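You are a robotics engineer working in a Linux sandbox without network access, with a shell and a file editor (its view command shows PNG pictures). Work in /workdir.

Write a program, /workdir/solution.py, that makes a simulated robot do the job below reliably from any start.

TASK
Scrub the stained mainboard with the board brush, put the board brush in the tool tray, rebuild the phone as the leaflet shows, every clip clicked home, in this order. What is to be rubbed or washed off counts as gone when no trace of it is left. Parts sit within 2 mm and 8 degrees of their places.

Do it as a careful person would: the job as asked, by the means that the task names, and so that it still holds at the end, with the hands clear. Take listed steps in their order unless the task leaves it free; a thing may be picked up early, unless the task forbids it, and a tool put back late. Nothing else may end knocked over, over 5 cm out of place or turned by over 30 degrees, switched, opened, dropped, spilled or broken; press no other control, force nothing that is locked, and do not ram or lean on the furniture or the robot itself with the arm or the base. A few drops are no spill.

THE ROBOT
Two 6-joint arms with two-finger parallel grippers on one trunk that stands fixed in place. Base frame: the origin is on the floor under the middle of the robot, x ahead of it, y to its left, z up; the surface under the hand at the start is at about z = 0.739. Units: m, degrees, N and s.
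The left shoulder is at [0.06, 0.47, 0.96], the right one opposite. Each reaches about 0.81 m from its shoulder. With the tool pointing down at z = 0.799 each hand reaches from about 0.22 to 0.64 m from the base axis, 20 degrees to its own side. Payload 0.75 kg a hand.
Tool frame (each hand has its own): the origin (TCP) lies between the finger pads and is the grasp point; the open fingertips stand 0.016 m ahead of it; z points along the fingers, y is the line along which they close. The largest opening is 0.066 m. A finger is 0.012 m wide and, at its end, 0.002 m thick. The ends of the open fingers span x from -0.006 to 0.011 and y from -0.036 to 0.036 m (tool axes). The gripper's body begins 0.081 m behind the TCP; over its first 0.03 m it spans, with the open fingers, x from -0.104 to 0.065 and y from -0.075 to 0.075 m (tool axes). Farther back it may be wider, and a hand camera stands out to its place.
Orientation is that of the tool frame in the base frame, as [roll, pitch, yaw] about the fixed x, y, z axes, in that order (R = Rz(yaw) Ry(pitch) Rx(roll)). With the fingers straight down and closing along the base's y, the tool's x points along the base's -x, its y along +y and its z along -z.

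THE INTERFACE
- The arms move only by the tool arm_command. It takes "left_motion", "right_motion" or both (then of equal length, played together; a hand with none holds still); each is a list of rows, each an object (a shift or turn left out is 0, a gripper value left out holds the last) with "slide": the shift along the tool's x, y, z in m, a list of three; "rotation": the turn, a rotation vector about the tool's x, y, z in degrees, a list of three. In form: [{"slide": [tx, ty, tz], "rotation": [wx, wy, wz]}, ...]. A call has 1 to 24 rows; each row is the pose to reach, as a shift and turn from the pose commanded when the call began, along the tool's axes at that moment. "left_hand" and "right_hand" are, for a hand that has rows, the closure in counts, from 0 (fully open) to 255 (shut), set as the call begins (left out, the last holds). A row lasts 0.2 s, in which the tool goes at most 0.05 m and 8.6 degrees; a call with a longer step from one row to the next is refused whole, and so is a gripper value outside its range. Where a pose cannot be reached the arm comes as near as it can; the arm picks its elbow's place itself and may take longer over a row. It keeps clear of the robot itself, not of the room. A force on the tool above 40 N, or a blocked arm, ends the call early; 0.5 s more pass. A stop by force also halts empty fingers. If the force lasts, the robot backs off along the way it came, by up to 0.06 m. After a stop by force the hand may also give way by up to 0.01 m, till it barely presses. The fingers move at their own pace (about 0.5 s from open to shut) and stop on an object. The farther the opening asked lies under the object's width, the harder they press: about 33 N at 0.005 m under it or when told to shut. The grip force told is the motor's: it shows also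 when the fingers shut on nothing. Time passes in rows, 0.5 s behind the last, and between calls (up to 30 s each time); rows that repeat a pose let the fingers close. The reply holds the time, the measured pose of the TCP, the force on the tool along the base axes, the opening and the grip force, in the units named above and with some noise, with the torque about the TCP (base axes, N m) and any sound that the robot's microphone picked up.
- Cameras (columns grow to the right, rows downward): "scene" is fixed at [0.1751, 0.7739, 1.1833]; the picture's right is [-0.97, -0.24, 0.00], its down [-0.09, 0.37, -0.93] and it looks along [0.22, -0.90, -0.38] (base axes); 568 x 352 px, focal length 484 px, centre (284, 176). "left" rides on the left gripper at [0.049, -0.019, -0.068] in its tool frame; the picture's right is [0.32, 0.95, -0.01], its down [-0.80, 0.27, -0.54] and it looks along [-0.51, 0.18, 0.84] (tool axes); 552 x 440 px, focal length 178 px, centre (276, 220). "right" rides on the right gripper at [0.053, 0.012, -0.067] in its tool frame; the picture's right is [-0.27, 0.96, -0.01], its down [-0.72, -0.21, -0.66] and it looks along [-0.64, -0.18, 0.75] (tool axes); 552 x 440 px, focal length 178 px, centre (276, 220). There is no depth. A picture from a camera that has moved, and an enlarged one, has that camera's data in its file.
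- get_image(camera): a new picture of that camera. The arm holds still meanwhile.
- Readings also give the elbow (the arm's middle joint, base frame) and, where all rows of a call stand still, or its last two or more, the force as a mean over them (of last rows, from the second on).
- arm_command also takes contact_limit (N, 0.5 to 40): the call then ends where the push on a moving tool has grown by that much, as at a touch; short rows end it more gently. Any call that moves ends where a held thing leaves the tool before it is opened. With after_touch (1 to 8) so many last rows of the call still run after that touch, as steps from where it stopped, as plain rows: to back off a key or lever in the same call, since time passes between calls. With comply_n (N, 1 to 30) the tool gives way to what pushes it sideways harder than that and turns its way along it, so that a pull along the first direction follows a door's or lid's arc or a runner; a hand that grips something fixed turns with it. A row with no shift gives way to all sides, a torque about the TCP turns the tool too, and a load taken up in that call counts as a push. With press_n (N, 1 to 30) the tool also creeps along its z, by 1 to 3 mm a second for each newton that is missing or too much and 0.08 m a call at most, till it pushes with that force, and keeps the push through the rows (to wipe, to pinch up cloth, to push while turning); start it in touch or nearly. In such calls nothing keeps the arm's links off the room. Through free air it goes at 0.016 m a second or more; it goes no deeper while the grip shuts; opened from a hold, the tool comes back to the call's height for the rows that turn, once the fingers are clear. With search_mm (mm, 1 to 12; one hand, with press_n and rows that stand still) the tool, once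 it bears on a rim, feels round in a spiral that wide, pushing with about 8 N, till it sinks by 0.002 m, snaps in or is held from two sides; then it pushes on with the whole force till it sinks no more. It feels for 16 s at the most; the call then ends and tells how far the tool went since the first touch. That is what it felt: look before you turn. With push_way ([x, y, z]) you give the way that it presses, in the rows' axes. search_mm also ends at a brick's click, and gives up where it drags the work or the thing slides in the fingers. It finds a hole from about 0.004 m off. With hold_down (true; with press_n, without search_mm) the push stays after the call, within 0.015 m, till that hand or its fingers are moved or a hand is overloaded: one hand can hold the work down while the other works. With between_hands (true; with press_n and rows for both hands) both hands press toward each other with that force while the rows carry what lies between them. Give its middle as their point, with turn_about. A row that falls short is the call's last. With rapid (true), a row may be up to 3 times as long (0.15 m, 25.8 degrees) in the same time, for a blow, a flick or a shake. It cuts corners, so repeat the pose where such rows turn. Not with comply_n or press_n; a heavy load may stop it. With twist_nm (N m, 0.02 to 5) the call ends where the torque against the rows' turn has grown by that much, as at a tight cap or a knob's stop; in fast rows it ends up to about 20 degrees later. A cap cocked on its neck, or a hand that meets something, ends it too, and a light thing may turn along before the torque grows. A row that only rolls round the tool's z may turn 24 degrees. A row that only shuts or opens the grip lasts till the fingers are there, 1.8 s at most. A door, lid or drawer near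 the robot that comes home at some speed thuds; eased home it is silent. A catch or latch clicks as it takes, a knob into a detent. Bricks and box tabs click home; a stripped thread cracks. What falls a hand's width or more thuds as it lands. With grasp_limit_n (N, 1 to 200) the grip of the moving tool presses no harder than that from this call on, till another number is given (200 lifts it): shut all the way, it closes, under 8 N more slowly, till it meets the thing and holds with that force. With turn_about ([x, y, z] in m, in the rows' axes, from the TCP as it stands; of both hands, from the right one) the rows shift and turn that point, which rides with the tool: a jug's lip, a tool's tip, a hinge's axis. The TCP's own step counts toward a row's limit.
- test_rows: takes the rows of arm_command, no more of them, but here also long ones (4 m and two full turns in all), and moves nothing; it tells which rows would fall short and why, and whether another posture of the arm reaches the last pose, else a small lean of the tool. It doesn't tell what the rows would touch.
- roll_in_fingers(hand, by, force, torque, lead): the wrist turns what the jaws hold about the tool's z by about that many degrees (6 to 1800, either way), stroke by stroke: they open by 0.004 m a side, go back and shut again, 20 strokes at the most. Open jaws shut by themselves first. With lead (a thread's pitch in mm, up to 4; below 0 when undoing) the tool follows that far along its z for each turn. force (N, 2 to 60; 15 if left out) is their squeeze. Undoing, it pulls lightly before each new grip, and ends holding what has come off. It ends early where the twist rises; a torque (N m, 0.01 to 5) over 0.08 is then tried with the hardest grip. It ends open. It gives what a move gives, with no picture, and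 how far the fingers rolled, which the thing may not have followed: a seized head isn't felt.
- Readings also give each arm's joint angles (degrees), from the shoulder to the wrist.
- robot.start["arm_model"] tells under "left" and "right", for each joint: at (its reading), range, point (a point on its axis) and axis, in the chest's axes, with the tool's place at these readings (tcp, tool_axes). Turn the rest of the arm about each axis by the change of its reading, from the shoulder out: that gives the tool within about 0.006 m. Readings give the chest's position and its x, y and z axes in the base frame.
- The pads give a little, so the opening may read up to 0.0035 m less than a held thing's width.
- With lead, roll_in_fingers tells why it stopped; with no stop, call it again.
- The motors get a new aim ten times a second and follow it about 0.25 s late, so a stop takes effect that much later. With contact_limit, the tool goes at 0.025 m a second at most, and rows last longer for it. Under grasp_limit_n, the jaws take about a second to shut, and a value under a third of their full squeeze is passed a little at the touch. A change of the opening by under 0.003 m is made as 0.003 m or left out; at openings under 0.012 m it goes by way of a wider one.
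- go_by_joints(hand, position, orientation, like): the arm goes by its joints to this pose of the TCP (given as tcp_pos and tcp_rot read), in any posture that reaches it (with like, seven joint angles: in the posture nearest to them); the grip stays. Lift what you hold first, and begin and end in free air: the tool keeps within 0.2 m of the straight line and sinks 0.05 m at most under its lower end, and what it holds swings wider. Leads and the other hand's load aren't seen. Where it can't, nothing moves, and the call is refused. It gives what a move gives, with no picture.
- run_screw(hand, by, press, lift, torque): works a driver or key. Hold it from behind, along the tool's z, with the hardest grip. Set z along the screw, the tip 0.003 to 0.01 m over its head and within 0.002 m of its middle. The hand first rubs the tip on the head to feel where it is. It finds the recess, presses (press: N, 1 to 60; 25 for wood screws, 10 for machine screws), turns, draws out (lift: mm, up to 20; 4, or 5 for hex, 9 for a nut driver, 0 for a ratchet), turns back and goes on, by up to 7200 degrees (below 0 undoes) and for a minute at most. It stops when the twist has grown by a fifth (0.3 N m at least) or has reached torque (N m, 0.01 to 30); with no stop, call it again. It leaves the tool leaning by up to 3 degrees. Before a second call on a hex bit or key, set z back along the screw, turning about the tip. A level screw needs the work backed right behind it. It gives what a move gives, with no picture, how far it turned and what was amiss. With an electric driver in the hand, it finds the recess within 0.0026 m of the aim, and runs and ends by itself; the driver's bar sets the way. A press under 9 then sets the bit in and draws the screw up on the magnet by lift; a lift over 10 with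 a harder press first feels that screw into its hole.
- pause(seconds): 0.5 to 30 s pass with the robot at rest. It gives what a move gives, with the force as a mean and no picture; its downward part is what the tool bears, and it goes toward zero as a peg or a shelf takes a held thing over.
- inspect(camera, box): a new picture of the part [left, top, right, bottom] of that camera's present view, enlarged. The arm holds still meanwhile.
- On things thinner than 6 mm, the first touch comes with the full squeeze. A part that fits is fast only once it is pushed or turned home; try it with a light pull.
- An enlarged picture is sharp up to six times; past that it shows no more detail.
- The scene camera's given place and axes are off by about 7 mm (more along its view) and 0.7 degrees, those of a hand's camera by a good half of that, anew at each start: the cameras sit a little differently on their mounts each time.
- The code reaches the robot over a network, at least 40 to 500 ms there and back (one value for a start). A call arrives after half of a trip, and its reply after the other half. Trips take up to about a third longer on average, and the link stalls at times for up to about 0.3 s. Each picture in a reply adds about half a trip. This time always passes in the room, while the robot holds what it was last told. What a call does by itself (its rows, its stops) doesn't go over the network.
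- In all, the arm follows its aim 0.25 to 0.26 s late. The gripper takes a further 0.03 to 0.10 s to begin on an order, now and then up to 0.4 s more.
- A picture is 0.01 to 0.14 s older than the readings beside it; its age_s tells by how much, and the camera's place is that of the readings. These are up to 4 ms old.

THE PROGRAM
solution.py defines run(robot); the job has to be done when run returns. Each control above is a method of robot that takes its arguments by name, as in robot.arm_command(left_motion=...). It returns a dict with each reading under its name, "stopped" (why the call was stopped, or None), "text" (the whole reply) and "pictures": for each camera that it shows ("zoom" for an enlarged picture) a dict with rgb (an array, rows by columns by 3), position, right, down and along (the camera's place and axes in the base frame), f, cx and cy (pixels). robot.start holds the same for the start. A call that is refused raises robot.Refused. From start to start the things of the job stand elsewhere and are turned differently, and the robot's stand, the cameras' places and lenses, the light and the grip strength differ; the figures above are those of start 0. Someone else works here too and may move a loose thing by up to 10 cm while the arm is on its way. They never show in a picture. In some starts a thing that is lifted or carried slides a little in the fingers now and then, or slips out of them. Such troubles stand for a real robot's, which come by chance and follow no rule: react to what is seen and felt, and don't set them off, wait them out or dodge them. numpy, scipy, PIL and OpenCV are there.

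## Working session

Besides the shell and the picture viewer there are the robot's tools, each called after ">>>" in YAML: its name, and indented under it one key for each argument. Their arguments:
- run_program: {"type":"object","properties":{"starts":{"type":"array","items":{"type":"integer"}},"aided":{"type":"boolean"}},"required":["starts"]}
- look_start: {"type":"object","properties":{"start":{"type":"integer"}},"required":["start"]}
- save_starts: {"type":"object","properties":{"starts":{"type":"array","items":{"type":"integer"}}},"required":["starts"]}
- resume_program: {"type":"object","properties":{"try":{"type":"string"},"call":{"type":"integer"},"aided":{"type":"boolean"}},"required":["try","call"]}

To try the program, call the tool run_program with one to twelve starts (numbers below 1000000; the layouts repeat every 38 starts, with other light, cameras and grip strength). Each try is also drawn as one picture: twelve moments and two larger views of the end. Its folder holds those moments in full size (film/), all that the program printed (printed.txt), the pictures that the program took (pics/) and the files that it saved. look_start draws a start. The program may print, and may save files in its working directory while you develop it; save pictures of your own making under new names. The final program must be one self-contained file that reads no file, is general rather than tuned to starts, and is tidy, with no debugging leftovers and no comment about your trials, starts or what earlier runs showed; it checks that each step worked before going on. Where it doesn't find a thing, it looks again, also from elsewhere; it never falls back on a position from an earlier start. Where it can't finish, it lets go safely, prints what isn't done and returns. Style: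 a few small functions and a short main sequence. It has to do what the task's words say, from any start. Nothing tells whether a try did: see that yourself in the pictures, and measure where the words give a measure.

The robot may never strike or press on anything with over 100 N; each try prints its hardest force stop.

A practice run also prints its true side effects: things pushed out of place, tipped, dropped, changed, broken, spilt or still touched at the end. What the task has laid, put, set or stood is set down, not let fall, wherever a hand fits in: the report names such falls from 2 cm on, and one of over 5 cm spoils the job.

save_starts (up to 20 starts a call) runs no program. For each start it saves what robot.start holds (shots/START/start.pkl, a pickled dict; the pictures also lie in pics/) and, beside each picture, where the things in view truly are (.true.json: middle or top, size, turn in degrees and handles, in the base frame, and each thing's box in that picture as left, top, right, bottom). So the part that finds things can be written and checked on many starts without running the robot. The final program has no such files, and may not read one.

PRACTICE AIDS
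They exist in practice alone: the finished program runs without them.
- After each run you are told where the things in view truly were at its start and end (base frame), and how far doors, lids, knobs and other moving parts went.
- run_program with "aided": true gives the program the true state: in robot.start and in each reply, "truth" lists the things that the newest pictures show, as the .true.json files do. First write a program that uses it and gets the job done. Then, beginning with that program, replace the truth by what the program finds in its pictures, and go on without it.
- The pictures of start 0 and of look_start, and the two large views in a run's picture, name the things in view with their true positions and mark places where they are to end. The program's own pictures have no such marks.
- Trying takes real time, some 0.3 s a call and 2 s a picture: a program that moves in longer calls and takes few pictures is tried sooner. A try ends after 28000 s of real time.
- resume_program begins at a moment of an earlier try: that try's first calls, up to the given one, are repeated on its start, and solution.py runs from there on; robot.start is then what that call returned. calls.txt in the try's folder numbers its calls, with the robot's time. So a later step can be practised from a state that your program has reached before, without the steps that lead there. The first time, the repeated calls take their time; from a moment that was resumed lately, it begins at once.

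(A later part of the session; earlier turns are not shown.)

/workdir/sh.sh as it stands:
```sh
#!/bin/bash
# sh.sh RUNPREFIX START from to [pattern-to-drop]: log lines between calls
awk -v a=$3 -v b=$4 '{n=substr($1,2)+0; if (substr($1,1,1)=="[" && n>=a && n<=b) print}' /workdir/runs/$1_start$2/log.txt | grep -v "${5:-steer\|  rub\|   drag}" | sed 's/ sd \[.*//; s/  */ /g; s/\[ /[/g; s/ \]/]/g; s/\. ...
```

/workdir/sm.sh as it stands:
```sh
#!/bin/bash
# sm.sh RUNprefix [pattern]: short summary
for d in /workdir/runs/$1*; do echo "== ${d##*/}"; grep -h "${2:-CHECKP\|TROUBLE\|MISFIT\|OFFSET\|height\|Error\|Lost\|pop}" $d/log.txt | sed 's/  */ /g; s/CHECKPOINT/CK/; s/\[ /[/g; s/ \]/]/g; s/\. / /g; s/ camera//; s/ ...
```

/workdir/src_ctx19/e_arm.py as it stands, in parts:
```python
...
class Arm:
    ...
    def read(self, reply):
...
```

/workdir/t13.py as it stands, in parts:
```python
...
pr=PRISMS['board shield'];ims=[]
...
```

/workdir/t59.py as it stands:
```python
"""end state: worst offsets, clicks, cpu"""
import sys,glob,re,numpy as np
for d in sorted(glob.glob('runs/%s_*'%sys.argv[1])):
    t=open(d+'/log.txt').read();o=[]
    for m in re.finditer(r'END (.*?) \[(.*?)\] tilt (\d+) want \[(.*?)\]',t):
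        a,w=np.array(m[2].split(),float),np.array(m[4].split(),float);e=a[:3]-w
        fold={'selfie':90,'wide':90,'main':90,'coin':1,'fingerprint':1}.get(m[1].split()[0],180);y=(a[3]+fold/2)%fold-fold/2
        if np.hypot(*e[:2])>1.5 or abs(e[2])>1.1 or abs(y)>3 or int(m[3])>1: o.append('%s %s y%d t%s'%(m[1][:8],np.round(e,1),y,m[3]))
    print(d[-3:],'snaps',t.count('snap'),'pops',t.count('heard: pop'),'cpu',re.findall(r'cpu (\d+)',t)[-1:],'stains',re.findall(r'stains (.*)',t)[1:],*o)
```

>>> run_program:
  starts: [381,383,384,385,387,389,392,395,402,410,413,416]
  aided: true

```text
start 381: the program ran to its end; ended at 3416 s after 2470 calls; force stops 0; side effects: none; picture: runs/048_start381/film.png
truly, at the start (base frame, m): board brush middle [0.291, 0.055, 0.745], turned -92.0 degrees; stained mainboard middle [0.447, 0.25, 0.752], turned -88.0 degrees; tool tray top [0.309, -0.192, 0.742], turned -97.0 degrees; earpiece middle [0.566, 0.123, 0.752], turned -88.0 degrees; coin motor middle [0.503, 0.12, 0.752], turned 96.0 degrees; charging board middle [0.486, 0.175, 0.752], turned -64.0 degrees; flat battery middle [0.477, -0.283, 0.752], turned 112.0 degrees; main camera middle [0.36, 0.1, 0.741], turned -173.0 degrees; loudspeaker middle [0.428, 0.178, 0.753], turned -105.0 degrees; link ribbon middle [0.407, -0.31, 0.75], turned 112.0 degrees; board shield middle [0.474, -0.405, 0.75], turned 104.0 degrees; fingerprint sensor middle [0.428, 0.12, 0.751], turned -88.0 degrees; back cover middle [0.57, -0.306, 0.753], turned 100.0 degrees; camera bezel middle [0.528, -0.376, 0.751], turned 130.0 degrees; small parts tray middle [0.494, 0.202, 0.745], turned -88.0 degrees; screen cloth middle [0.589, 0.447, 0.759], its own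 corners [[0.691, 0.455, 0.744], [0.653, 0.474, 0.739], [0.504, 0.516, 0.738], [0.602, 0.344, 0.744]], 24% lying open
truly, at the end (base frame, m): board brush middle [0.305, -0.193, 0.749], turned -97.0 degrees; stained mainboard middle [0.492, -0.02, 0.762], turned -80.0 degrees; tool tray top [0.309, -0.192, 0.742], turned -97.0 degrees; earpiece middle [0.478, 0.016, 0.762], turned -81.0 degrees; coin motor middle [0.462, 0.013, 0.762], turned 115.0 degrees; charging board middle [0.494, -0.112, 0.762], turned -80.0 degrees; flat battery middle [0.504, -0.061, 0.763], turned -80.0 degrees; main camera middle [0.508, 0.018, 0.764], turned -81.0 degrees; wide camera middle [0.511, 0.003, 0.764], turned -80.0 degrees; loudspeaker middle [0.526, -0.107, 0.763], turned -80.0 degrees; link ribbon middle [0.474, -0.079, 0.764], turned 100.0 degrees; board shield middle [0.49, -0.007, 0.765], turned -81.0 degrees; fingerprint sensor middle [0.491, -0.013, 0.766], turned -63.0 degrees; back cover middle [0.497, -0.048, 0.766], turned -80.0 degrees; camera bezel middle [0.509, 0.011, 0.769], turned -79.0 degrees; large parts tray middle [0.504, -0.33, 0.745], turned -68.0 degrees

start 383: the program ran to its end; ended at 4522 s after 3033 calls; force stops 0; side effects: none; picture: runs/048_start383/film.png
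truly, at the start (base frame, m): board brush middle [0.353, 0.062, 0.758], turned -96.0 degrees; stained mainboard middle [0.478, 0.267, 0.765], turned -94.0 degrees; tool tray top [0.338, -0.188, 0.754], turned -82.0 degrees; coin motor middle [0.525, 0.134, 0.765], turned 86.0 degrees; charging board middle [0.517, 0.188, 0.765], turned -120.0 degrees; flat battery middle [0.533, -0.267, 0.766], turned -109.0 degrees; wide camera middle [0.411, 0.045, 0.753], turned 168.0 degrees; loudspeaker middle [0.449, 0.195, 0.765], turned 70.0 degrees; link ribbon middle [0.454, -0.266, 0.764], turned -94.0 degrees; board shield middle [0.479, -0.378, 0.764], turned 100.0 degrees; fingerprint sensor middle [0.45, 0.14, 0.764], turned 84.0 degrees; back cover middle [0.599, -0.33, 0.767], turned 77.0 degrees; camera bezel middle [0.533, -0.374, 0.764], turned 94.0 degrees; tool tray middle [0.338, -0.188, 0.76], turned -82.0 degrees; phone frame middle [0.517, -0.041, 0.774], turned -144.0 degrees; phone jig middle [0.517, -0.041, 0.763], turned -144.0 degrees
truly, at the end (base frame, m): board brush middle [0.337, -0.191, 0.761], turned -87.0 degrees; stained mainboard middle [0.542, -0.023, 0.775], turned -144.0 degrees; tool tray top [0.338, -0.188, 0.754], turned -82.0 degrees; earpiece middle [0.567, 0.006, 0.775], turned -144.0 degrees; coin motor middle [0.558, 0.019, 0.775], turned 56.0 degrees; charging board middle [0.459, -0.065, 0.775], turned -144.0 degrees; flat battery middle [0.51, -0.052, 0.775], turned -144.0 degrees; main camera middle [0.582, -0.021, 0.776], turned -143.0 degrees; wide camera middle [0.569, -0.03, 0.776], turned 126.0 degrees; loudspeaker middle [0.478, -0.092, 0.775], turned 36.0 degrees; link ribbon middle [0.48, -0.033, 0.777], turned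 -144.0 degrees; board shield middle [0.552, -0.016, 0.777], turned -143.0 degrees; fingerprint sensor middle [0.547, -0.019, 0.779], turned -43.0 degrees; back cover middle [0.518, -0.04, 0.779], turned -143.0 degrees; camera bezel middle [0.576, -0.024, 0.781], turned 39.0 degrees; tool tray middle [0.338, -0.188, 0.76], turned -82.0 degrees

start 384: the program ran to its end; ended at 4367 s after 3331 calls; force stops 0; side effects: none; picture: runs/048_start384/film.png
truly, at the start (base frame, m): board brush middle [0.41, 0.143, 0.744], turned -89.0 degrees; stained mainboard middle [0.505, 0.328, 0.751], turned -89.0 degrees; tool tray top [0.396, -0.142, 0.741], turned -92.0 degrees; charging board middle [0.545, 0.253, 0.751], turned -106.0 degrees; flat battery middle [0.583, -0.198, 0.752], turned 105.0 degrees; main camera middle [0.574, 0.364, 0.744], turned -22.0 degrees; wide camera middle [0.46, 0.262, 0.744], turned 0.0 degrees; loudspeaker middle [0.481, 0.254, 0.752], turned 71.0 degrees; link ribbon middle [0.502, -0.198, 0.75], turned 93.0 degrees; board shield middle [0.538, -0.304, 0.75], turned -115.0 degrees; fingerprint sensor middle [0.485, 0.198, 0.75], turned -89.0 degrees; back cover middle [0.668, -0.247, 0.753], turned -92.0 degrees; camera bezel middle [0.605, -0.305, 0.751], turned 97.0 degrees; tool tray middle [0.396, -0.142, 0.747], turned -92.0 degrees; small parts tray middle [0.551, 0.279, 0.744], turned -89.0 degrees; phone frame middle [0.549, 0.008, 0.761], turned -111.0 degrees
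truly, at the end (base frame, m): board brush middle [0.391, -0.143, 0.749], turned -92.0 degrees; tool tray top [0.394, -0.142, 0.741], turned -92.0 degrees; main camera middle [0.592, 0.06, 0.763], turned 69.0 degrees; wide camera middle [0.587, 0.045, 0.763], turned -113.0 degrees; board shield middle [0.564, 0.048, 0.764], turned -112.0 degrees; fingerprint sensor middle [0.562, 0.042, 0.765], turned -36.0 degrees; back cover middle [0.549, 0.008, 0.765], turned -111.0 degrees; camera bezel middle [0.59, 0.052, 0.768], turned -111.0 degrees; small parts tray middle [0.553, 0.279, 0.744], turned -89.0 degrees; tool tray middle [0.394, -0.142, 0.747], turned -92.0 degrees; grey barrel plug middle [0.618, -0.452, 0.742], turned 93.0 degrees; red banana plug middle [0.615, -0.472, 0.742], turned 93.0 degrees; yellow banana plug middle [0.616, -0.492, 0.742], turned 93.0 degrees; large parts tray middle [0.594, -0.245, 0.745], turned -87.0 degrees; black banana plug middle [0.617, -0.512, 0.742], turned 93.0 degrees; screen cloth middle [0.63, 0.518, 0.757], its own corners [[0.732, 0.529, 0.743], [0.692, 0.549, 0.738], [0.54, 0.584, 0.737], [0.645, 0.411, 0.746]], 24% lying open

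start 385: the program ran to its end; ended at 3096 s after 2542 calls; force stops 0; side effects: none; picture: runs/048_start385/film.png
truly, at the start (base frame, m): board brush middle [0.395, 0.081, 0.757], turned -105.0 degrees; stained mainboard middle [0.546, 0.259, 0.764], turned -101.0 degrees; tool tray top [0.334, -0.171, 0.753], turned -96.0 degrees; earpiece middle [0.634, 0.109, 0.764], turned 68.0 degrees; charging board middle [0.568, 0.173, 0.764], turned 56.0 degrees; flat battery middle [0.533, -0.268, 0.765], turned 70.0 degrees; main camera middle [0.437, 0.212, 0.752], turned 96.0 degrees; wide camera middle [0.335, 0.108, 0.752], turned -87.0 degrees; loudspeaker middle [0.514, 0.188, 0.764], turned -102.0 degrees; link ribbon middle [0.466, -0.242, 0.763], turned -112.0 degrees; board shield middle [0.45, -0.342, 0.763], turned -107.0 degrees; fingerprint sensor middle [0.501, 0.139, 0.763], turned 91.0 degrees; back cover middle [0.583, -0.345, 0.767], turned 61.0 degrees; camera bezel middle [0.506, -0.37, 0.764], turned 52.0 degrees; tool tray middle [0.334, -0.171, 0.758], turned -96.0 degrees; phone frame middle [0.531, -0.063, 0.773], turned -47.0 degrees
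truly, at the end (base frame, m): board brush middle [0.332, -0.17, 0.76], turned -97.0 degrees; stained mainboard middle [0.512, -0.041, 0.774], turned -48.0 degrees; tool tray top [0.334, -0.171, 0.753], turned -96.0 degrees; earpiece middle [0.481, -0.019, 0.774], turned 133.0 degrees; coin motor middle [0.469, -0.03, 0.774], turned 75.0 degrees; charging board middle [0.564, -0.118, 0.774], turned -47.0 degrees; flat battery middle [0.543, -0.069, 0.774], turned -47.0 degrees; main camera middle [0.505, -0.001, 0.775], turned -46.0 degrees; wide camera middle [0.515, -0.013, 0.775], turned -137.0 degrees; selfie camera middle [0.491, -0.009, 0.774], turned 42.0 degrees; loudspeaker middle [0.588, -0.096, 0.774], turned -48.0 degrees; link ribbon middle [0.529, -0.101, 0.776], turned -47.0 degrees; board shield middle [0.503, -0.032, 0.776], turned -44.0 degrees; fingerprint sensor middle [0.507, -0.036, 0.778], turned 57.0 degrees; back cover middle [0.532, -0.063, 0.778], turned -47.0 degrees; camera bezel middle [0.51, -0.007, 0.78], turned 131.0 degrees

start 387: the program ran to its end; ended at 3276 s after 2567 calls; force stops 0; side effects: none; picture: runs/048_start387/film.png
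truly, at the start (base frame, m): board brush middle [0.303, 0.071, 0.754], turned -95.0 degrees; stained mainboard middle [0.486, 0.209, 0.761], turned -96.0 degrees; tool tray top [0.279, -0.234, 0.75], turned -103.0 degrees; charging board middle [0.517, 0.129, 0.762], turned -83.0 degrees; flat battery middle [0.432, -0.315, 0.762], turned 90.0 degrees; main camera middle [0.602, -0.024, 0.75], turned 107.0 degrees; wide camera middle [0.391, 0.341, 0.75], turned 104.0 degrees; loudspeaker middle [0.455, 0.14, 0.762], turned -120.0 degrees; link ribbon middle [0.358, -0.316, 0.76], turned -91.0 degrees; board shield middle [0.385, -0.425, 0.76], turned -87.0 degrees; fingerprint sensor middle [0.45, 0.083, 0.761], turned -96.0 degrees; back cover middle [0.506, -0.369, 0.763], turned 73.0 degrees; camera bezel middle [0.443, -0.425, 0.761], turned 93.0 degrees; phone frame middle [0.473, -0.094, 0.771], turned -88.0 degrees; phone jig middle [0.473, -0.094, 0.76], turned -88.0 degrees; tool tray middle [0.279, -0.234, 0.756], turned -103.0 degrees
truly, at the end (base frame, m): board brush middle [0.281, -0.237, 0.758], turned -103.0 degrees; stained mainboard middle [0.473, -0.065, 0.771], turned -88.0 degrees; tool tray top [0.279, -0.234, 0.75], turned -103.0 degrees; earpiece middle [0.463, -0.027, 0.771], turned -88.0 degrees; coin motor middle [0.447, -0.028, 0.771], turned -156.0 degrees; charging board middle [0.461, -0.157, 0.772], turned -88.0 degrees; flat battery middle [0.478, -0.107, 0.772], turned -87.0 degrees; main camera middle [0.493, -0.029, 0.773], turned 92.0 degrees; wide camera middle [0.493, -0.045, 0.773], turned 2.0 degrees; selfie camera middle [0.477, -0.026, 0.772], turned -177.0 degrees; loudspeaker middle [0.494, -0.155, 0.772],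 turned -88.0 degrees; link ribbon middle [0.446, -0.121, 0.774], turned -88.0 degrees; board shield middle [0.472, -0.051, 0.774], turned -87.0 degrees; fingerprint sensor middle [0.472, -0.058, 0.776], turned -136.0 degrees; back cover middle [0.473, -0.094, 0.776], turned -88.0 degrees; camera bezel middle [0.493, -0.037, 0.778], turned -88.0 degrees

start 389: the program ran to its end; ended at 5607 s after 3718 calls; force stops 2, the hardest at 40 N; side effects: phone port board is still touched; picture: runs/048_start389/film.png
truly, at the start (base frame, m): board brush middle [0.331, 0.048, 0.756], turned -60.0 degrees; stained mainboard middle [0.418, 0.248, 0.763], turned -82.0 degrees; tool tray top [0.354, -0.233, 0.752], turned -76.0 degrees; earpiece middle [0.555, 0.137, 0.763], turned 94.0 degrees; charging board middle [0.471, 0.184, 0.763], turned -90.0 degrees; flat battery middle [0.533, -0.253, 0.764], turned 103.0 degrees; main camera middle [0.432, 0.227, 0.755], turned -116.0 degrees; wide camera middle [0.365, 0.236, 0.755], turned 28.0 degrees; loudspeaker middle [0.409, 0.17, 0.763], turned 87.0 degrees; link ribbon middle [0.462, -0.28, 0.763], turned 105.0 degrees; board shield middle [0.52, -0.372, 0.762], turned -54.0 degrees; fingerprint sensor middle [0.415, 0.117, 0.762], turned -81.0 degrees; back cover middle [0.623, -0.288, 0.766], turned 92.0 degrees; camera bezel middle [0.576, -0.359, 0.763], turned -81.0 degrees; phone frame middle [0.486, -0.05, 0.773], turned -74.0 degrees; phone jig middle [0.486, -0.05, 0.761], turned -74.0 degrees
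truly, at the end (base frame, m): board brush middle [0.363, -0.232, 0.76], turned -76.0 degrees; stained mainboard middle [0.478, -0.021, 0.773], turned -75.0 degrees; tool tray top [0.354, -0.233, 0.752], turned -76.0 degrees; earpiece middle [0.46, 0.013, 0.773], turned 105.0 degrees; coin motor middle [0.445, 0.009, 0.773], turned -152.0 degrees; charging board middle [0.49, -0.114, 0.78], turned -74.0 degrees; flat battery middle [0.533, -0.253, 0.764], turned 103.0 degrees; main camera middle [0.49, 0.018, 0.776], turned -76.0 degrees; wide camera middle [0.494, 0.003, 0.774], turned 105.0 degrees; selfie camera middle [0.474, 0.017, 0.773], turned -75.0 degrees; loudspeaker middle [0.521, -0.104, 0.773], turned 107.0 degrees; board shield middle [0.52, -0.372, 0.762], turned -54.0 degrees; fingerprint sensor middle [0.421, 0.115, 0.762], turned -82.0 degrees; back cover middle [0.623, -0.288, 0.766], turned 92.0 degrees; phone frame middle [0.486, -0.049, 0.773], turned -74.0 degrees; phone jig middle [0.486, -0.05, 0.761], turned -74.0 degrees

start 392: the program ran to its end; ended at 6223 s after 4452 calls; force stops 0; side effects: phone bezel is still touched; picture: runs/048_start392/film.png
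truly, at the start (base frame, m): board brush middle [0.428, 0.074, 0.748], turned -98.0 degrees; stained mainboard middle [0.563, 0.269, 0.755], turned -90.0 degrees; tool tray top [0.398, -0.201, 0.745], turned -103.0 degrees; charging board middle [0.601, 0.194, 0.756], turned -78.0 degrees; flat battery middle [0.576, -0.243, 0.756], turned -100.0 degrees; main camera middle [0.439, 0.21, 0.744], turned -66.0 degrees; wide camera middle [0.516, 0.3, 0.748], turned 92.0 degrees; loudspeaker middle [0.535, 0.197, 0.756], turned -100.0 degrees; link ribbon middle [0.493, -0.239, 0.754], turned 90.0 degrees; board shield middle [0.526, -0.359, 0.754], turned -101.0 degrees; back cover middle [0.662, -0.301, 0.757], turned -102.0 degrees; camera bezel middle [0.589, -0.356, 0.754], turned 60.0 degrees; tool tray middle [0.398, -0.201, 0.751], turned -103.0 degrees; phone frame middle [0.57, -0.039, 0.765], turned -83.0 degrees; phone jig middle [0.57, -0.039, 0.754], turned -83.0 degrees; small parts tray middle [0.608, 0.22, 0.748], turned -90.0 degrees
truly, at the end (base frame, m): board brush middle [0.405, -0.205, 0.753], turned -103.0 degrees; tool tray top [0.398, -0.201, 0.745], turned -103.0 degrees; main camera middle [0.584, 0.027, 0.767], turned 8.0 degrees; wide camera middle [0.586, 0.011, 0.767], turned 97.0 degrees; board shield middle [0.565, 0.003, 0.768], turned -87.0 degrees; fingerprint sensor middle [0.566, -0.003, 0.77], turned -117.0 degrees; back cover middle [0.571, -0.039, 0.77], turned -84.0 degrees; camera bezel middle [0.586, 0.019, 0.772], turned 107.0 degrees; phone frame middle [0.571, -0.039, 0.765], turned -83.0 degrees; phone jig middle [0.57, -0.039, 0.754], turned -83.0 degrees; small parts tray middle [0.609, 0.219, 0.748], turned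 -90.0 degrees; tool tray middle [0.398, -0.201, 0.751], turned -103.0 degrees; phone leaflet middle [0.864, -0.077, 0.873], turned -88.0 degrees; large parts tray middle [0.583, -0.297, 0.749], turned -90.0 degrees; grey barrel plug middle [0.601, -0.511, 0.746], turned 87.0 degrees; red banana plug middle [0.596, -0.53, 0.746], turned 87.0 degrees

start 395: the program ran to its end; ended at 3655 s after 2302 calls; force stops 0; side effects: none; picture: runs/048_start395/film.png
truly, at the start (base frame, m): board brush middle [0.303, 0.051, 0.754], turned -82.0 degrees; stained mainboard middle [0.39, 0.27, 0.761], turned -74.0 degrees; tool tray top [0.358, -0.179, 0.75], turned -80.0 degrees; charging board middle [0.45, 0.206, 0.761], turned 111.0 degrees; flat battery middle [0.549, -0.231, 0.763], turned -67.0 degrees; main camera middle [0.488, 0.244, 0.754], turned 155.0 degrees; loudspeaker middle [0.388, 0.189, 0.762], turned -73.0 degrees; link ribbon middle [0.473, -0.251, 0.761], turned 102.0 degrees; board shield middle [0.527, -0.346, 0.761], turned 99.0 degrees; fingerprint sensor middle [0.401, 0.135, 0.76], turned -69.0 degrees; back cover middle [0.639, -0.275, 0.765], turned -90.0 degrees; camera bezel middle [0.591, -0.337, 0.761], turned -82.0 degrees; tool tray middle [0.358, -0.179, 0.756], turned -80.0 degrees; small parts tray middle [0.446, 0.235, 0.754], turned -74.0 degrees; phone frame middle [0.496, -0.02, 0.771], turned -116.0 degrees; phone jig middle [0.496, -0.02, 0.76], turned -116.0 degrees
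truly, at the end (base frame, m): board brush middle [0.364, -0.179, 0.758], turned -80.0 degrees; stained mainboard middle [0.508, 0.006, 0.771], turned -116.0 degrees; tool tray top [0.358, -0.179, 0.75], turned -80.0 degrees; earpiece middle [0.518, 0.043, 0.771], turned 64.0 degrees; coin motor middle [0.504, 0.051, 0.771], turned 82.0 degrees; charging board middle [0.455, -0.069, 0.771], turned -116.0 degrees; flat battery middle [0.493, -0.034, 0.772], turned -117.0 degrees; main camera middle [0.544, 0.027, 0.773], turned 64.0 degrees; wide camera middle [0.537, 0.013, 0.773], turned 64.0 degrees; selfie camera middle [0.531, 0.037, 0.772], turned -116.0 degrees; loudspeaker middle [0.484, -0.084, 0.772], turned -116.0 degrees; link ribbon middle [0.459, -0.031, 0.773], turned 64.0 degrees; board shield middle [0.514, 0.018, 0.774], turned -115.0 degrees; fingerprint sensor middle [0.512, 0.012, 0.775], turned -48.0 degrees; back cover middle [0.496, -0.02, 0.775], turned -116.0 degrees; camera bezel middle [0.54, 0.02, 0.778], turned -116.0 degrees

start 402: the program ran to its end; ended at 3108 s after 2437 calls; force stops 0; side effects: none; picture: runs/048_start402/film.png
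truly, at the start (base frame, m): board brush middle [0.361, 0.02, 0.742], turned -105.0 degrees; stained mainboard middle [0.488, 0.198, 0.749], turned -96.0 degrees; tool tray top [0.299, -0.272, 0.738], turned -100.0 degrees; charging board middle [0.516, 0.122, 0.749], turned 73.0 degrees; flat battery middle [0.465, -0.336, 0.75], turned 70.0 degrees; main camera middle [0.689, 0.286, 0.737], turned 103.0 degrees; loudspeaker middle [0.457, 0.131, 0.749], turned -84.0 degrees; link ribbon middle [0.388, -0.318, 0.749], turned -106.0 degrees; board shield middle [0.391, -0.425, 0.748], turned 86.0 degrees; fingerprint sensor middle [0.449, 0.073, 0.748], turned -75.0 degrees; back cover middle [0.515, -0.413, 0.752], turned -116.0 degrees; camera bezel middle [0.446, -0.44, 0.749], turned -111.0 degrees; small parts tray middle [0.528, 0.144, 0.742], turned -96.0 degrees; tool tray middle [0.299, -0.272, 0.744], turned -100.0 degrees; phone frame middle [0.47, -0.11, 0.759], turned -64.0 degrees; phone jig middle [0.47, -0.11, 0.747], turned -64.0 degrees
truly, at the end (base frame, m): board brush middle [0.3, -0.279, 0.746], turned -102.0 degrees; stained mainboard middle [0.457, -0.084, 0.759], turned -64.0 degrees; tool tray top [0.299, -0.272, 0.738], turned -100.0 degrees; earpiece middle [0.434, -0.054, 0.759], turned -64.0 degrees; coin motor middle [0.419, -0.061, 0.759], turned 77.0 degrees; charging board middle [0.485, -0.174, 0.759], turned -65.0 degrees; main camera middle [0.462, -0.044, 0.761], turned 26.0 degrees; wide camera middle [0.469, -0.058, 0.76], turned -64.0 degrees; loudspeaker middle [0.514, -0.159, 0.76], turned -64.0 degrees; board shield middle [0.452, -0.073, 0.761], turned -64.0 degrees; fingerprint sensor middle [0.454, -0.078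, 0.763], turned -19.0 degrees; back cover middle [0.47, -0.111, 0.763], turned -64.0 degrees; camera bezel middle [0.465, -0.051, 0.765], turned -64.0 degrees; large parts tray middle [0.451, -0.39, 0.743], turned -106.0 degrees; tool tray middle [0.299, -0.272, 0.744], turned -100.0 degrees; black banana plug middle [0.466, -0.64, 0.739], turned 84.0 degrees

start 410: the program ran to its end; ended at 3329 s after 2674 calls; force stops 0; side effects: none; picture: runs/048_start410/film.png
truly, at the start (base frame, m): board brush middle [0.32, 0.124, 0.75], turned -86.0 degrees; stained mainboard middle [0.407, 0.344, 0.757], turned -74.0 degrees; tool tray top [0.38, -0.159, 0.746], turned -81.0 degrees; earpiece middle [0.553, 0.251, 0.757], turned -74.0 degrees; coin motor middle [0.495, 0.234, 0.757], turned 106.0 degrees; charging board middle [0.466, 0.277, 0.757], turned 95.0 degrees; flat battery middle [0.574, -0.146, 0.757], turned 100.0 degrees; main camera middle [0.475, 0.421, 0.75], turned -64.0 degrees; wide camera middle [0.433, -0.022, 0.746], turned -77.0 degrees; loudspeaker middle [0.404, 0.27, 0.758], turned -76.0 degrees; link ribbon middle [0.492, -0.165, 0.756], turned 104.0 degrees; board shield middle [0.547, -0.268, 0.755], turned -61.0 degrees; fingerprint sensor middle [0.421, 0.21, 0.756], turned -89.0 degrees; back cover middle [0.665, -0.178, 0.759], turned 100.0 degrees; camera bezel middle [0.616, -0.255, 0.756], turned 108.0 degrees; tool tray middle [0.38, -0.159, 0.752], turned -81.0 degrees
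truly, at the end (base frame, m): board brush middle [0.384, -0.157, 0.754], turned -81.0 degrees; tool tray top [0.38, -0.159, 0.746], turned -81.0 degrees; main camera middle [0.528, 0.118, 0.769], turned -85.0 degrees; wide camera middle [0.53, 0.102, 0.769], turned 6.0 degrees; board shield middle [0.508, 0.095, 0.77], turned -84.0 degrees; fingerprint sensor middle [0.509, 0.089, 0.771], turned -70.0 degrees; back cover middle [0.512, 0.053, 0.771], turned -85.0 degrees; camera bezel middle [0.529, 0.111, 0.774], turned 96.0 degrees; small parts tray middle [0.465, 0.308, 0.75], turned -74.0 degrees; screen cloth middle [0.495, 0.558, 0.764], its own corners [[0.594, 0.587, 0.749], [0.552, 0.599, 0.744], [0.395, 0.606, 0.743], [0.534, 0.46, 0.75]], 24% lying open; tool tray middle [0.38, -0.159, 0.752], turned -81.0 degrees; large parts tray middle [0.593, -0.199, 0.75], turned -76.0 degrees; grey barrel plug middle [0.665, -0.397, 0.747], turned 103.0 degrees; red banana plug middle [0.666, -0.417, 0.747], turned 103.0 degrees; yellow banana plug middle [0.67, -0.437, 0.747], turned 103.0 degrees; black banana plug middle [0.675, -0.456, 0.747], turned 103.0 degrees

start 413: the program ran to its end; ended at 3701 s after 2693 calls; force stops 0; side effects: none; picture: runs/048_start413/film.png
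truly, at the start (base frame, m): board brush middle [0.39, 0.151, 0.746], turned -88.0 degrees; stained mainboard middle [0.478, 0.352, 0.753], turned -83.0 degrees; tool tray top [0.4, -0.128, 0.742], turned -90.0 degrees; charging board middle [0.525, 0.285, 0.753], turned 116.0 degrees; flat battery middle [0.604, -0.17, 0.754], turned 89.0 degrees; main camera middle [0.409, 0.305, 0.741], turned 92.0 degrees; wide camera middle [0.487, 0.334, 0.745], turned -34.0 degrees; loudspeaker middle [0.467, 0.279, 0.753], turned 115.0 degrees; link ribbon middle [0.517, -0.178, 0.753], turned 96.0 degrees; board shield middle [0.566, -0.287, 0.753], turned 91.0 degrees; fingerprint sensor middle [0.471, 0.221, 0.752], turned -83.0 degrees; back cover middle [0.687, -0.22, 0.756], turned -88.0 degrees; camera bezel middle [0.625, -0.283, 0.753], turned 105.0 degrees; tool tray middle [0.4, -0.128, 0.748], turned -90.0 degrees; small parts tray middle [0.529, 0.309, 0.746], turned -83.0 degrees; phone frame middle [0.542, 0.046, 0.763], turned -76.0 degrees
truly, at the end (base frame, m): board brush middle [0.392, -0.126, 0.75], turned -90.0 degrees; tool tray top [0.399, -0.128, 0.742], turned -89.0 degrees; main camera middle [0.548, 0.113, 0.765], turned 15.0 degrees; wide camera middle [0.551, 0.098, 0.764], turned -76.0 degrees; board shield middle [0.531, 0.087, 0.765], turned -75.0 degrees; fingerprint sensor middle [0.533, 0.081, 0.767], turned -133.0 degrees; back cover middle [0.542, 0.046, 0.767], turned -76.0 degrees; camera bezel middle [0.549, 0.105, 0.769], turned 105.0 degrees; small parts tray middle [0.53, 0.31, 0.746], turned -83.0 degrees; tool tray middle [0.399, -0.128, 0.748], turned -89.0 degrees; screen cloth middle [0.588, 0.552, 0.76], its own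 corners [[0.689, 0.574, 0.745], [0.648, 0.588, 0.74], [0.494, 0.608, 0.739], [0.616, 0.452, 0.745]], 24% lying open; grey barrel plug middle [0.661, -0.415, 0.744], turned 98.0 degrees; large parts tray middle [0.612, -0.225, 0.747], turned -84.0 degrees; red banana plug middle [0.66, -0.435, 0.744], turned 98.0 degrees; yellow banana plug middle [0.663, -0.455, 0.744], turned 98.0 degrees; black banana plug middle [0.665, -0.475, 0.744], turned 98.0 degrees

start 416: the program ran to its end; ended at 3567 s after 2604 calls; force stops 1, the hardest at 40 N; side effects: none; picture: runs/048_start416/film.png
truly, at the start (base frame, m): board brush middle [0.294, 0.141, 0.752], turned -71.0 degrees; stained mainboard middle [0.403, 0.383, 0.759], turned -81.0 degrees; tool tray top [0.35, -0.09, 0.748], turned -78.0 degrees; charging board middle [0.458, 0.316, 0.759], turned -66.0 degrees; flat battery middle [0.532, -0.136, 0.759], turned 81.0 degrees; wide camera middle [0.373, 0.448, 0.757], turned 52.0 degrees; loudspeaker middle [0.395, 0.308, 0.759], turned -56.0 degrees; link ribbon middle [0.453, -0.137, 0.758], turned 93.0 degrees; board shield middle [0.494, -0.242, 0.758], turned 88.0 degrees; fingerprint sensor middle [0.401, 0.251, 0.758], turned -81.0 degrees; back cover middle [0.614, -0.186, 0.761], turned 83.0 degrees; camera bezel middle [0.551, -0.243, 0.758], turned 85.0 degrees; tool tray middle [0.35, -0.09, 0.755], turned -78.0 degrees; phone frame middle [0.474, 0.069, 0.769], turned -105.0 degrees; phone jig middle [0.474, 0.069, 0.757], turned -105.0 degrees; small parts tray middle [0.456, 0.341, 0.752], turned -81.0 degrees
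truly, at the end (base frame, m): board brush middle [0.342, -0.09, 0.756], turned -78.0 degrees; tool tray top [0.35, -0.09, 0.748], turned -78.0 degrees; main camera middle [0.512, 0.124, 0.771], turned 75.0 degrees; wide camera middle [0.507, 0.109, 0.77], turned -106.0 degrees; board shield middle [0.485, 0.109, 0.771], turned -105.0 degrees; fingerprint sensor middle [0.483, 0.103, 0.773], turned -67.0 degrees; back cover middle [0.473, 0.069, 0.773], turned -105.0 degrees; camera bezel middle [0.509, 0.117, 0.775], turned -105.0 degrees; small parts tray middle [0.458, 0.341, 0.752], turned -81.0 degrees; screen cloth middle [0.489, 0.589, 0.766], its own corners [[0.589, 0.616, 0.751], [0.547, 0.628, 0.746], [0.393, 0.641, 0.745], [0.522, 0.49, 0.751]], 24% lying open; red banana plug middle [0.61, -0.393, 0.749], turned 100.0 degrees; yellow banana plug middle [0.614, -0.413, 0.749], turned 100.0 degrees; black banana plug middle [0.617, -0.432, 0.749], turned 100.0 degrees; blue banana plug middle [0.621, -0.452, 0.749], turned 100.0 degrees; large parts tray middle [0.541, -0.187, 0.753], turned -87.0 degrees; grey barrel plug middle [0.63, -0.351, 0.749], turned 90.0 degrees
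```

```bash
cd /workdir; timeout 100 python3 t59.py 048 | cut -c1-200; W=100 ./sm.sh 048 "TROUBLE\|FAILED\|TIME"
```

```text
381 snaps 9 pops 0 cpu ['402'] stains ['[0, 0]']
383 snaps 9 pops 0 cpu ['419'] stains ['[0, 0]'] board sh [ 0.7  0.6 -1.2] y1 t0
384 snaps 9 pops 0 cpu ['746'] stains ['[0, 0]'] earpiece [-1.1  1.2 -0.4] y0 t0 charging [-1.  -1.6 -0.4] y-2 t0
385 snaps 9 pops 0 cpu ['279'] stains ['[0, 0]'] earpiece [ 0.7  1.4 -0.4] y0 t0 board sh [ 0.5  0.7 -1.2] y3 t0
387 snaps 9 pops 0 cpu ['271'] stains ['[0, 0]'] board sh [-0.7  0.5 -1.2] y1 t0
389 snaps 5 pops 0 cpu ['1403'] stains ['[0, 0]']
392 snaps 9 pops 0 cpu ['369'] stains ['[0, 0]']
395 snaps 9 pops 0 cpu ['380'] stains ['[0, 0]'] coin mot [-1.2 -0.4 -0.4] y0 t3 loudspea [-0.8 -1.6 -0.4] y0 t0 charging [-1.7 -1.5 -0.4] y0 t0
402 snaps 9 pops 0 cpu ['345'] stains ['[0, 0]']
410 snaps 9 pops 0 cpu ['403'] stains ['[0, 0]']
413 snaps 9 pops 0 cpu ['290'] stains ['[0, 0]']
416 snaps 9 pops 0 cpu ['295'] stains ['[0, 0]'] charging [ 1.2  1.4 -0.4] y1 t0
== 048_start381
[1023 1508s] TROUBLE the mainboard is not where it was
[1200 1735s] TROUBLE stopped in row 6 (left hand): the held thing left the tool; the commanded pose 
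[1587 2250s] TROUBLE stopped in row 5 (right hand): the held thing left the tool; the commanded pose
[1973 2753s] TROUBLE stopped in row 24 (right hand): the held thing left the tool; the commanded pos
== 048_start383
[1428 2212s] TROUBLE the loudspeaker is not where it was
[2399 3615s] TROUBLE the fingers missed the back cover
== 048_start384
[867 1282s] TROUBLE the fingers do not get round the wide
[957 1466s] TROUBLE the wide is not where it was
[2706 3633s] TROUBLE stopped in row 16 (left hand): the held thing left the tool; the commanded pose
[2750 3686s] TROUBLE the back cover left the tool
[2790 3730s] TROUBLE the back cover left the tool
[2830 3774s] TROUBLE the back cover left the tool
[2947 3924s] TROUBLE the back cover left the tool
== 048_start385
[2189 2676s] TROUBLE stopped in row 3 (right hand): the held thing left the tool; the commanded pose
[2250 2742s] TROUBLE stopped in row 4 (right hand): the held thing left the tool; the commanded pose
== 048_start387
== 048_start389
[333 461s] TROUBLE the board brush is not where it was
[813 1038s] TROUBLE stopped in row 3 (left hand): the held thing left the tool; the commanded pose i
[866 1099s] TROUBLE the fingers missed the wide
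[922 1165s] TROUBLE the fingers missed the wide
[975 1227s] TROUBLE the fingers missed the wide
[1024 1292s] TROUBLE the fingers missed the wide
[1062 1346s] TROUBLE the fingers missed the wide
[1103 1402s] TROUBLE the fingers missed the wide
[1141 1460s] TROUBLE the fingers missed the wide
[1288 1655s] TROUBLE the phone frame is not where it was
[1341 1722s] TROUBLE the phone frame is not where it was
[1407 1802s] TROUBLE the phone frame is not where it was
[1472 1881s] TROUBLE the phone frame is not where it was
[1526 1947s] TROUBLE the phone frame is not where it was
[1583 2019s] TROUBLE the phone frame is not where it was
[1639 2090s] TROUBLE the phone frame is not where it was
[1689 2157s] TROUBLE the phone frame is not where it was
[1756 2235s] TROUBLE the phone frame is not where it was
[1824 2314s] TROUBLE the phone frame is not where it was
[1896 2398s] TROUBLE the phone frame is not where it was
[1948 2467s] TROUBLE the phone frame is not where it was
[2166 2711s] TROUBLE the main is not at its seat
[2204 2795s] TROUBLE the main is not where it was
[2244 2880s] TROUBLE the main is not where it was
[2392 3206s] TROUBLE the phone frame is not where it was
[2600 3728s] TROUBLE stopped in row 4 (right hand): the force on the tool passed its limit at 40 N (
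[2792 4183s] TROUBLE the main is not where it was
[2834 4276s] TROUBLE stopped in row 4 (right hand): the force on the tool passed its limit at 40 N (
[3077 4795s] TROUBLE the fingers missed the main
[3077 4795s] FAILED main the fingers missed the main camera
[3302 5048s] TROUBLE the loudspeaker is not where it was
 if time.time() - c.t0 > getattr(c, 'cap', 5700): raise KeyError('TIME CAP')
KeyError: 'TIME CAP'
== 048_start392
[1012 1456s] TROUBLE the wide is not where it was
[3011 4173s] TROUBLE the bezel does not go home
[3320 4609s] TROUBLE the bezel does not go home
[3623 5039s] TROUBLE the bezel does not go home
[3932 5473s] TROUBLE the bezel does not go home
[4233 5902s] TROUBLE the bezel does not go home
 if time.time() - c.t0 > getattr(c, 'cap', 5700): raise KeyError('TIME CAP')
KeyError: 'TIME CAP'
== 048_start395
[1762 2839s] TROUBLE stopped in row 3 (left hand): the held thing left the tool; the commanded pose 
== 048_start402
[665 858s] TROUBLE the wrist cannot turn the earpiece that far
[691 901s] TROUBLE the earpiece is not where it was
[1481 1905s] TROUBLE the fingers do not get round the charging board
[1540 1976s] TROUBLE the fingers do not get round the charging board
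[1600 2052s] TROUBLE the fingers do not get round the charging board
== 048_start410
[1656 2092s] TROUBLE the flat battery is not where it was
[2515 3125s] TROUBLE stopped in row 3 (right hand): the held thing left the tool; the commanded pose
== 048_start413
[755 1091s] TROUBLE the fingers missed the wide
[2149 2977s] TROUBLE no arm can carry the back cover to its place
[2165 3000s] TROUBLE no arm can carry the back cover to its place
[2181 3023s] TROUBLE no arm can carry the back cover to its place
[2197 3046s] TROUBLE no arm can carry the back cover to its place
[2257 3125s] TROUBLE stopped in row 4 (right hand): the held thing left the tool; the commanded pose
[2273 3143s] TROUBLE no arm can carry the back cover to its place
[2290 3168s] TROUBLE no arm can carry the back cover to its place
== 048_start416
[865 1233s] TROUBLE the fingers missed the wide
[903 1286s] TROUBLE stopped in row 3 (left hand): the force on the tool passed its limit at 40 N (th
[1865 2563s] TROUBLE stopped in row 4 (left hand): the held thing left the tool; the commanded pose 
[1897 2610s] TROUBLE stopped in row 3 (left hand): the held thing left the tool; the commanded pose 
[1930 2659s] TROUBLE stopped in row 3 (left hand): the held thing left the tool; the commanded pose 
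[1963 2705s] TROUBLE stopped in row 3 (left hand): the held thing left the tool; the commanded pose 
[1996 2754s] TROUBLE stopped in row 3 (left hand): the held thing left the tool; the commanded pose 
```

```bash
cd /workdir && grep -n "CHECKPOINT 15" runs/048_start392/log.txt; W=150 ./sh.sh 048 392 2620 2900 "fit \|steer" | head -70
```

```text
790:[2594 3586s] CHECKPOINT 15 camera bezel cpu 369
[2635] FEEL bezel -0.11 lean 0 right [5.7 1.9 9.]
[2644] before [0.92 -0.8 -0.28 0.23 0.03 -0.02] low -1.02 [-5.8 -1 -1.3]
[2645] SHUT bezel 33.2 of 33.9
[2647] rose 23.5
[2661] INSPECT 426 bezel h63 score 1.93 like 2 [404.9 -33.8 1.] off 1 tilt 0 yaw 60 true [401 -32.] 0 61.0
[2668] plan bezel left direct [-120 45 0.] [-84 45 5.] 19.0 cost 17.1
[2689] FEEL bezel -0.31 lean 44 left [-0.5 0.5 9.6]
[2692] before [0.88 0.29 -0.68 -0.17 0.93 0.14] low -0.15 [-7.5 5.3 5.8]
[2693] SHUT bezel 18.3 of 19.0
[2695] rose 20.2
[2697] load 0.74 0.74
[2710] load 0.72 0.73
[2718] load 0.72 0.73
[2718] hover [-0.19 -0.71 2.73 -0.16 0.22 -0.09] [7.8 -4.7 -1.8]
[2732] MISFIT 442 bezel q 0.84 c 0.00 [-0.2 -0.1 1.2 0.4 0.1 0.1] [-55.3 22.9 11 179.] tilt 0
[2746] touch left [1.31 -0.79 1.44] height 1.27
[2751] TEXT ['heard: snap']
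[2751] press [-39 40 1.] [-0.21 -0.11 -2.21] 7:-1.6/11 12:-2.0/16 17:-2.1/21 22:-2.0/26 27:-2.2/31C
[2765] MISFIT 448 bezel q 0.88 c 0.00 [0 -0.1 0.1 0.3 0.1 10.4] [-55.3 22.9 10 -171.] tilt 0
[2779] touch left [0.88 -0.57 0.24] height 0.15
[2780] drag [-1.7 -1.57 -0.27] [0.5 -1.9 3.]
[2781] drag [-2.78 -3.32 -0.45] [-2.8 0.7 4.4]
[2794] MISFIT 454 bezel q 0.87 c 0.00 [-0.2 -0.1 0.1 0.4 0.2 10.5] [-55.3 22.9 10 -171.] tilt 0
[2812] touch left [0.31 -0.75 0.06] height -0.03
[2813] drag [-0.78 -1.09 -0.37] [1.4 -0.4 4.]
[2814] drag [2.91 3.04 -0.18] [4.2 -2.6 -1.6]
[2827] MISFIT 460 bezel q 0.87 c 0.00 [-0.2 -0.1 0.1 0.4 0.2 10.5] [-55.3 22.9 10 -171.] tilt 0
[2843] touch left [-2.02 -1.13 -0.11] height -0.14
[2844] drag [0.19 -0.54 0.8] [-2.6 1.8 4.2]
[2845] drag [0.75 -0.09 1.22] [-9.4 5.6 5.1]
[2846] drag [0.76 0.68 1.1] [-2.5 3.4 4.2]
[2847] drag [0.93 0.9 0.92] [4.5 -1.4 4.4]
[2861] MISFIT 466 bezel q 0.87 c 0.00 [-0.1 -0.1 0.1 0.4 0.3 10.5] [-55.6 22.9 10 -170.] tilt 0
[2875] touch left [0.07 -0.54 -0.32] height -0.37
[2876] drag [-1.12 -1.02 -0.76] [2.8 -0.8 4.3]
[2877] drag [3.38 1.95 0.55] [-3.5 2.7 4.8]
[2878] drag [2.59 1.81 0.96] [0 0.7 3.6]
[2879] drag [2.61 2.21 0.74] [-3.5 2.1 5.]
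[2892] MISFIT 472 bezel q 0.87 c 0.00 [-0.1 -0.1 0.1 0.4 0.2 10.5] [-55.7 22 10 -170.] tilt 0
```

```bash
cd /workdir && grep -n -A3 '"camera bezel"' src/b_shapes.py | cut -c1-200; grep -n -A4 '"back cover"' src/b_shapes.py | cut -c1-200; cat > t96.py <<'E'
import re,glob,sys
import numpy as np
name=sys.argv[1]
num=lambda s:np.array(s.split(),float)
for f in sorted(glob.glob('runs/04[0-9]_*/log.txt')+glob.glob('runs/05[0-9]_*/log.txt')):
    L=open(f).read().splitlines();py=None;last=None;pr=None
    for l in L:
        if '] cal' in l: py=num(re.findall(r'\[([^\[\]]*)\]',l)[-1])[5] if l.rstrip().endswith(']') else py
        if 'MISFIT' in l:
            if name not in l: last=pr=None;continue
            e=num(re.findall(r'\[([^\[\]]*)\]',l)[1])
            if pr is not None and last is not None:
                a=num(re.findall(r'\[([^\[\]]*)\]',pr)[1]);s=num(re.findall(r'\[([^\[\]]*)\]',pr)[2]);t=num(re.findall(r'\[([^\[\]]*)\]',tc)[1])
                c,sn=np.cos(np.radians(a[0])),np.sin(np.radians(a[0]))
                print(f[5:8],f.split('start')[1][:-8].rjust(4),tc.split()[3][0],'rel %4.0f lean %3.0f bank %2.0f'%((a[0]-(py or 0)+90)%180-90,a[1],a[2]),'touch %4.1f %4.1f'%(t[0]*c+t[1]*sn,-t[0]*sn+t[1]*c),'slip %4.1f %4.1f %4.1f'%tuple(s),'yaw %4.1f>%4.1f'%(last[5],e[5]),pr.split()[-1].split('/')[1])
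            last=e;pr=None
        if '] touch' in l: tc=l
        if '] press' in l: pr=l
E
timeout 60 python3 t96.py bezel | sort -k5,5n | cut -c1-120
```

```text
217:    "camera bezel": [(box(33.95, 19, radius=4), 0.2, 1.65, DARK)]
218-    + [prism for x in (-8, 8) for prism in ((disc(11.2, x), None, 2, PLATE), (disc(8.25, x), None, 2.1, BLACK))],
219-}
220-
215:    "back cover": [([box(150.6, 69.6, radius=6), rect(-69.95, -41.1, 14.8, 28.9, 1), disc(13, -35.4)],
216-                    None, 1.6, BLUE)],
217-    "camera bezel": [(box(33.95, 19, radius=4), 0.2, 1.65, DARK)]
218-    + [prism for x in (-8, 8) for prism in ((disc(11.2, x), None, 2, PLATE), (disc(8.25, x), None, 2.1, BLACK))],
219-}Traceback (most recent call last):
  File "/workdir/t96.py", line 15, in <module>
    print(f[5:8],f.split('start')[1][:-8].rjust(4),tc.split()[3][0],'rel %4.0f lean %3.0f bank %2.0f'%((a[0]-(py or 0)+90)%180-90,a[1],a[2]),'touch %4.1f %4.1f'%(t[0]*c+t[1]*sn,-t[0]*sn+t[1]*c),'slip %4.1f %4.1f %4.1f'%tuple(s),'yaw %4.1f>%4.1f'%(last[5],e[5]),pr.split()[-1].split('/')[1])
                                                                                                                                       ~^^^
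IndexError: index 2 is out of bounds for axis 0 with size 2
```

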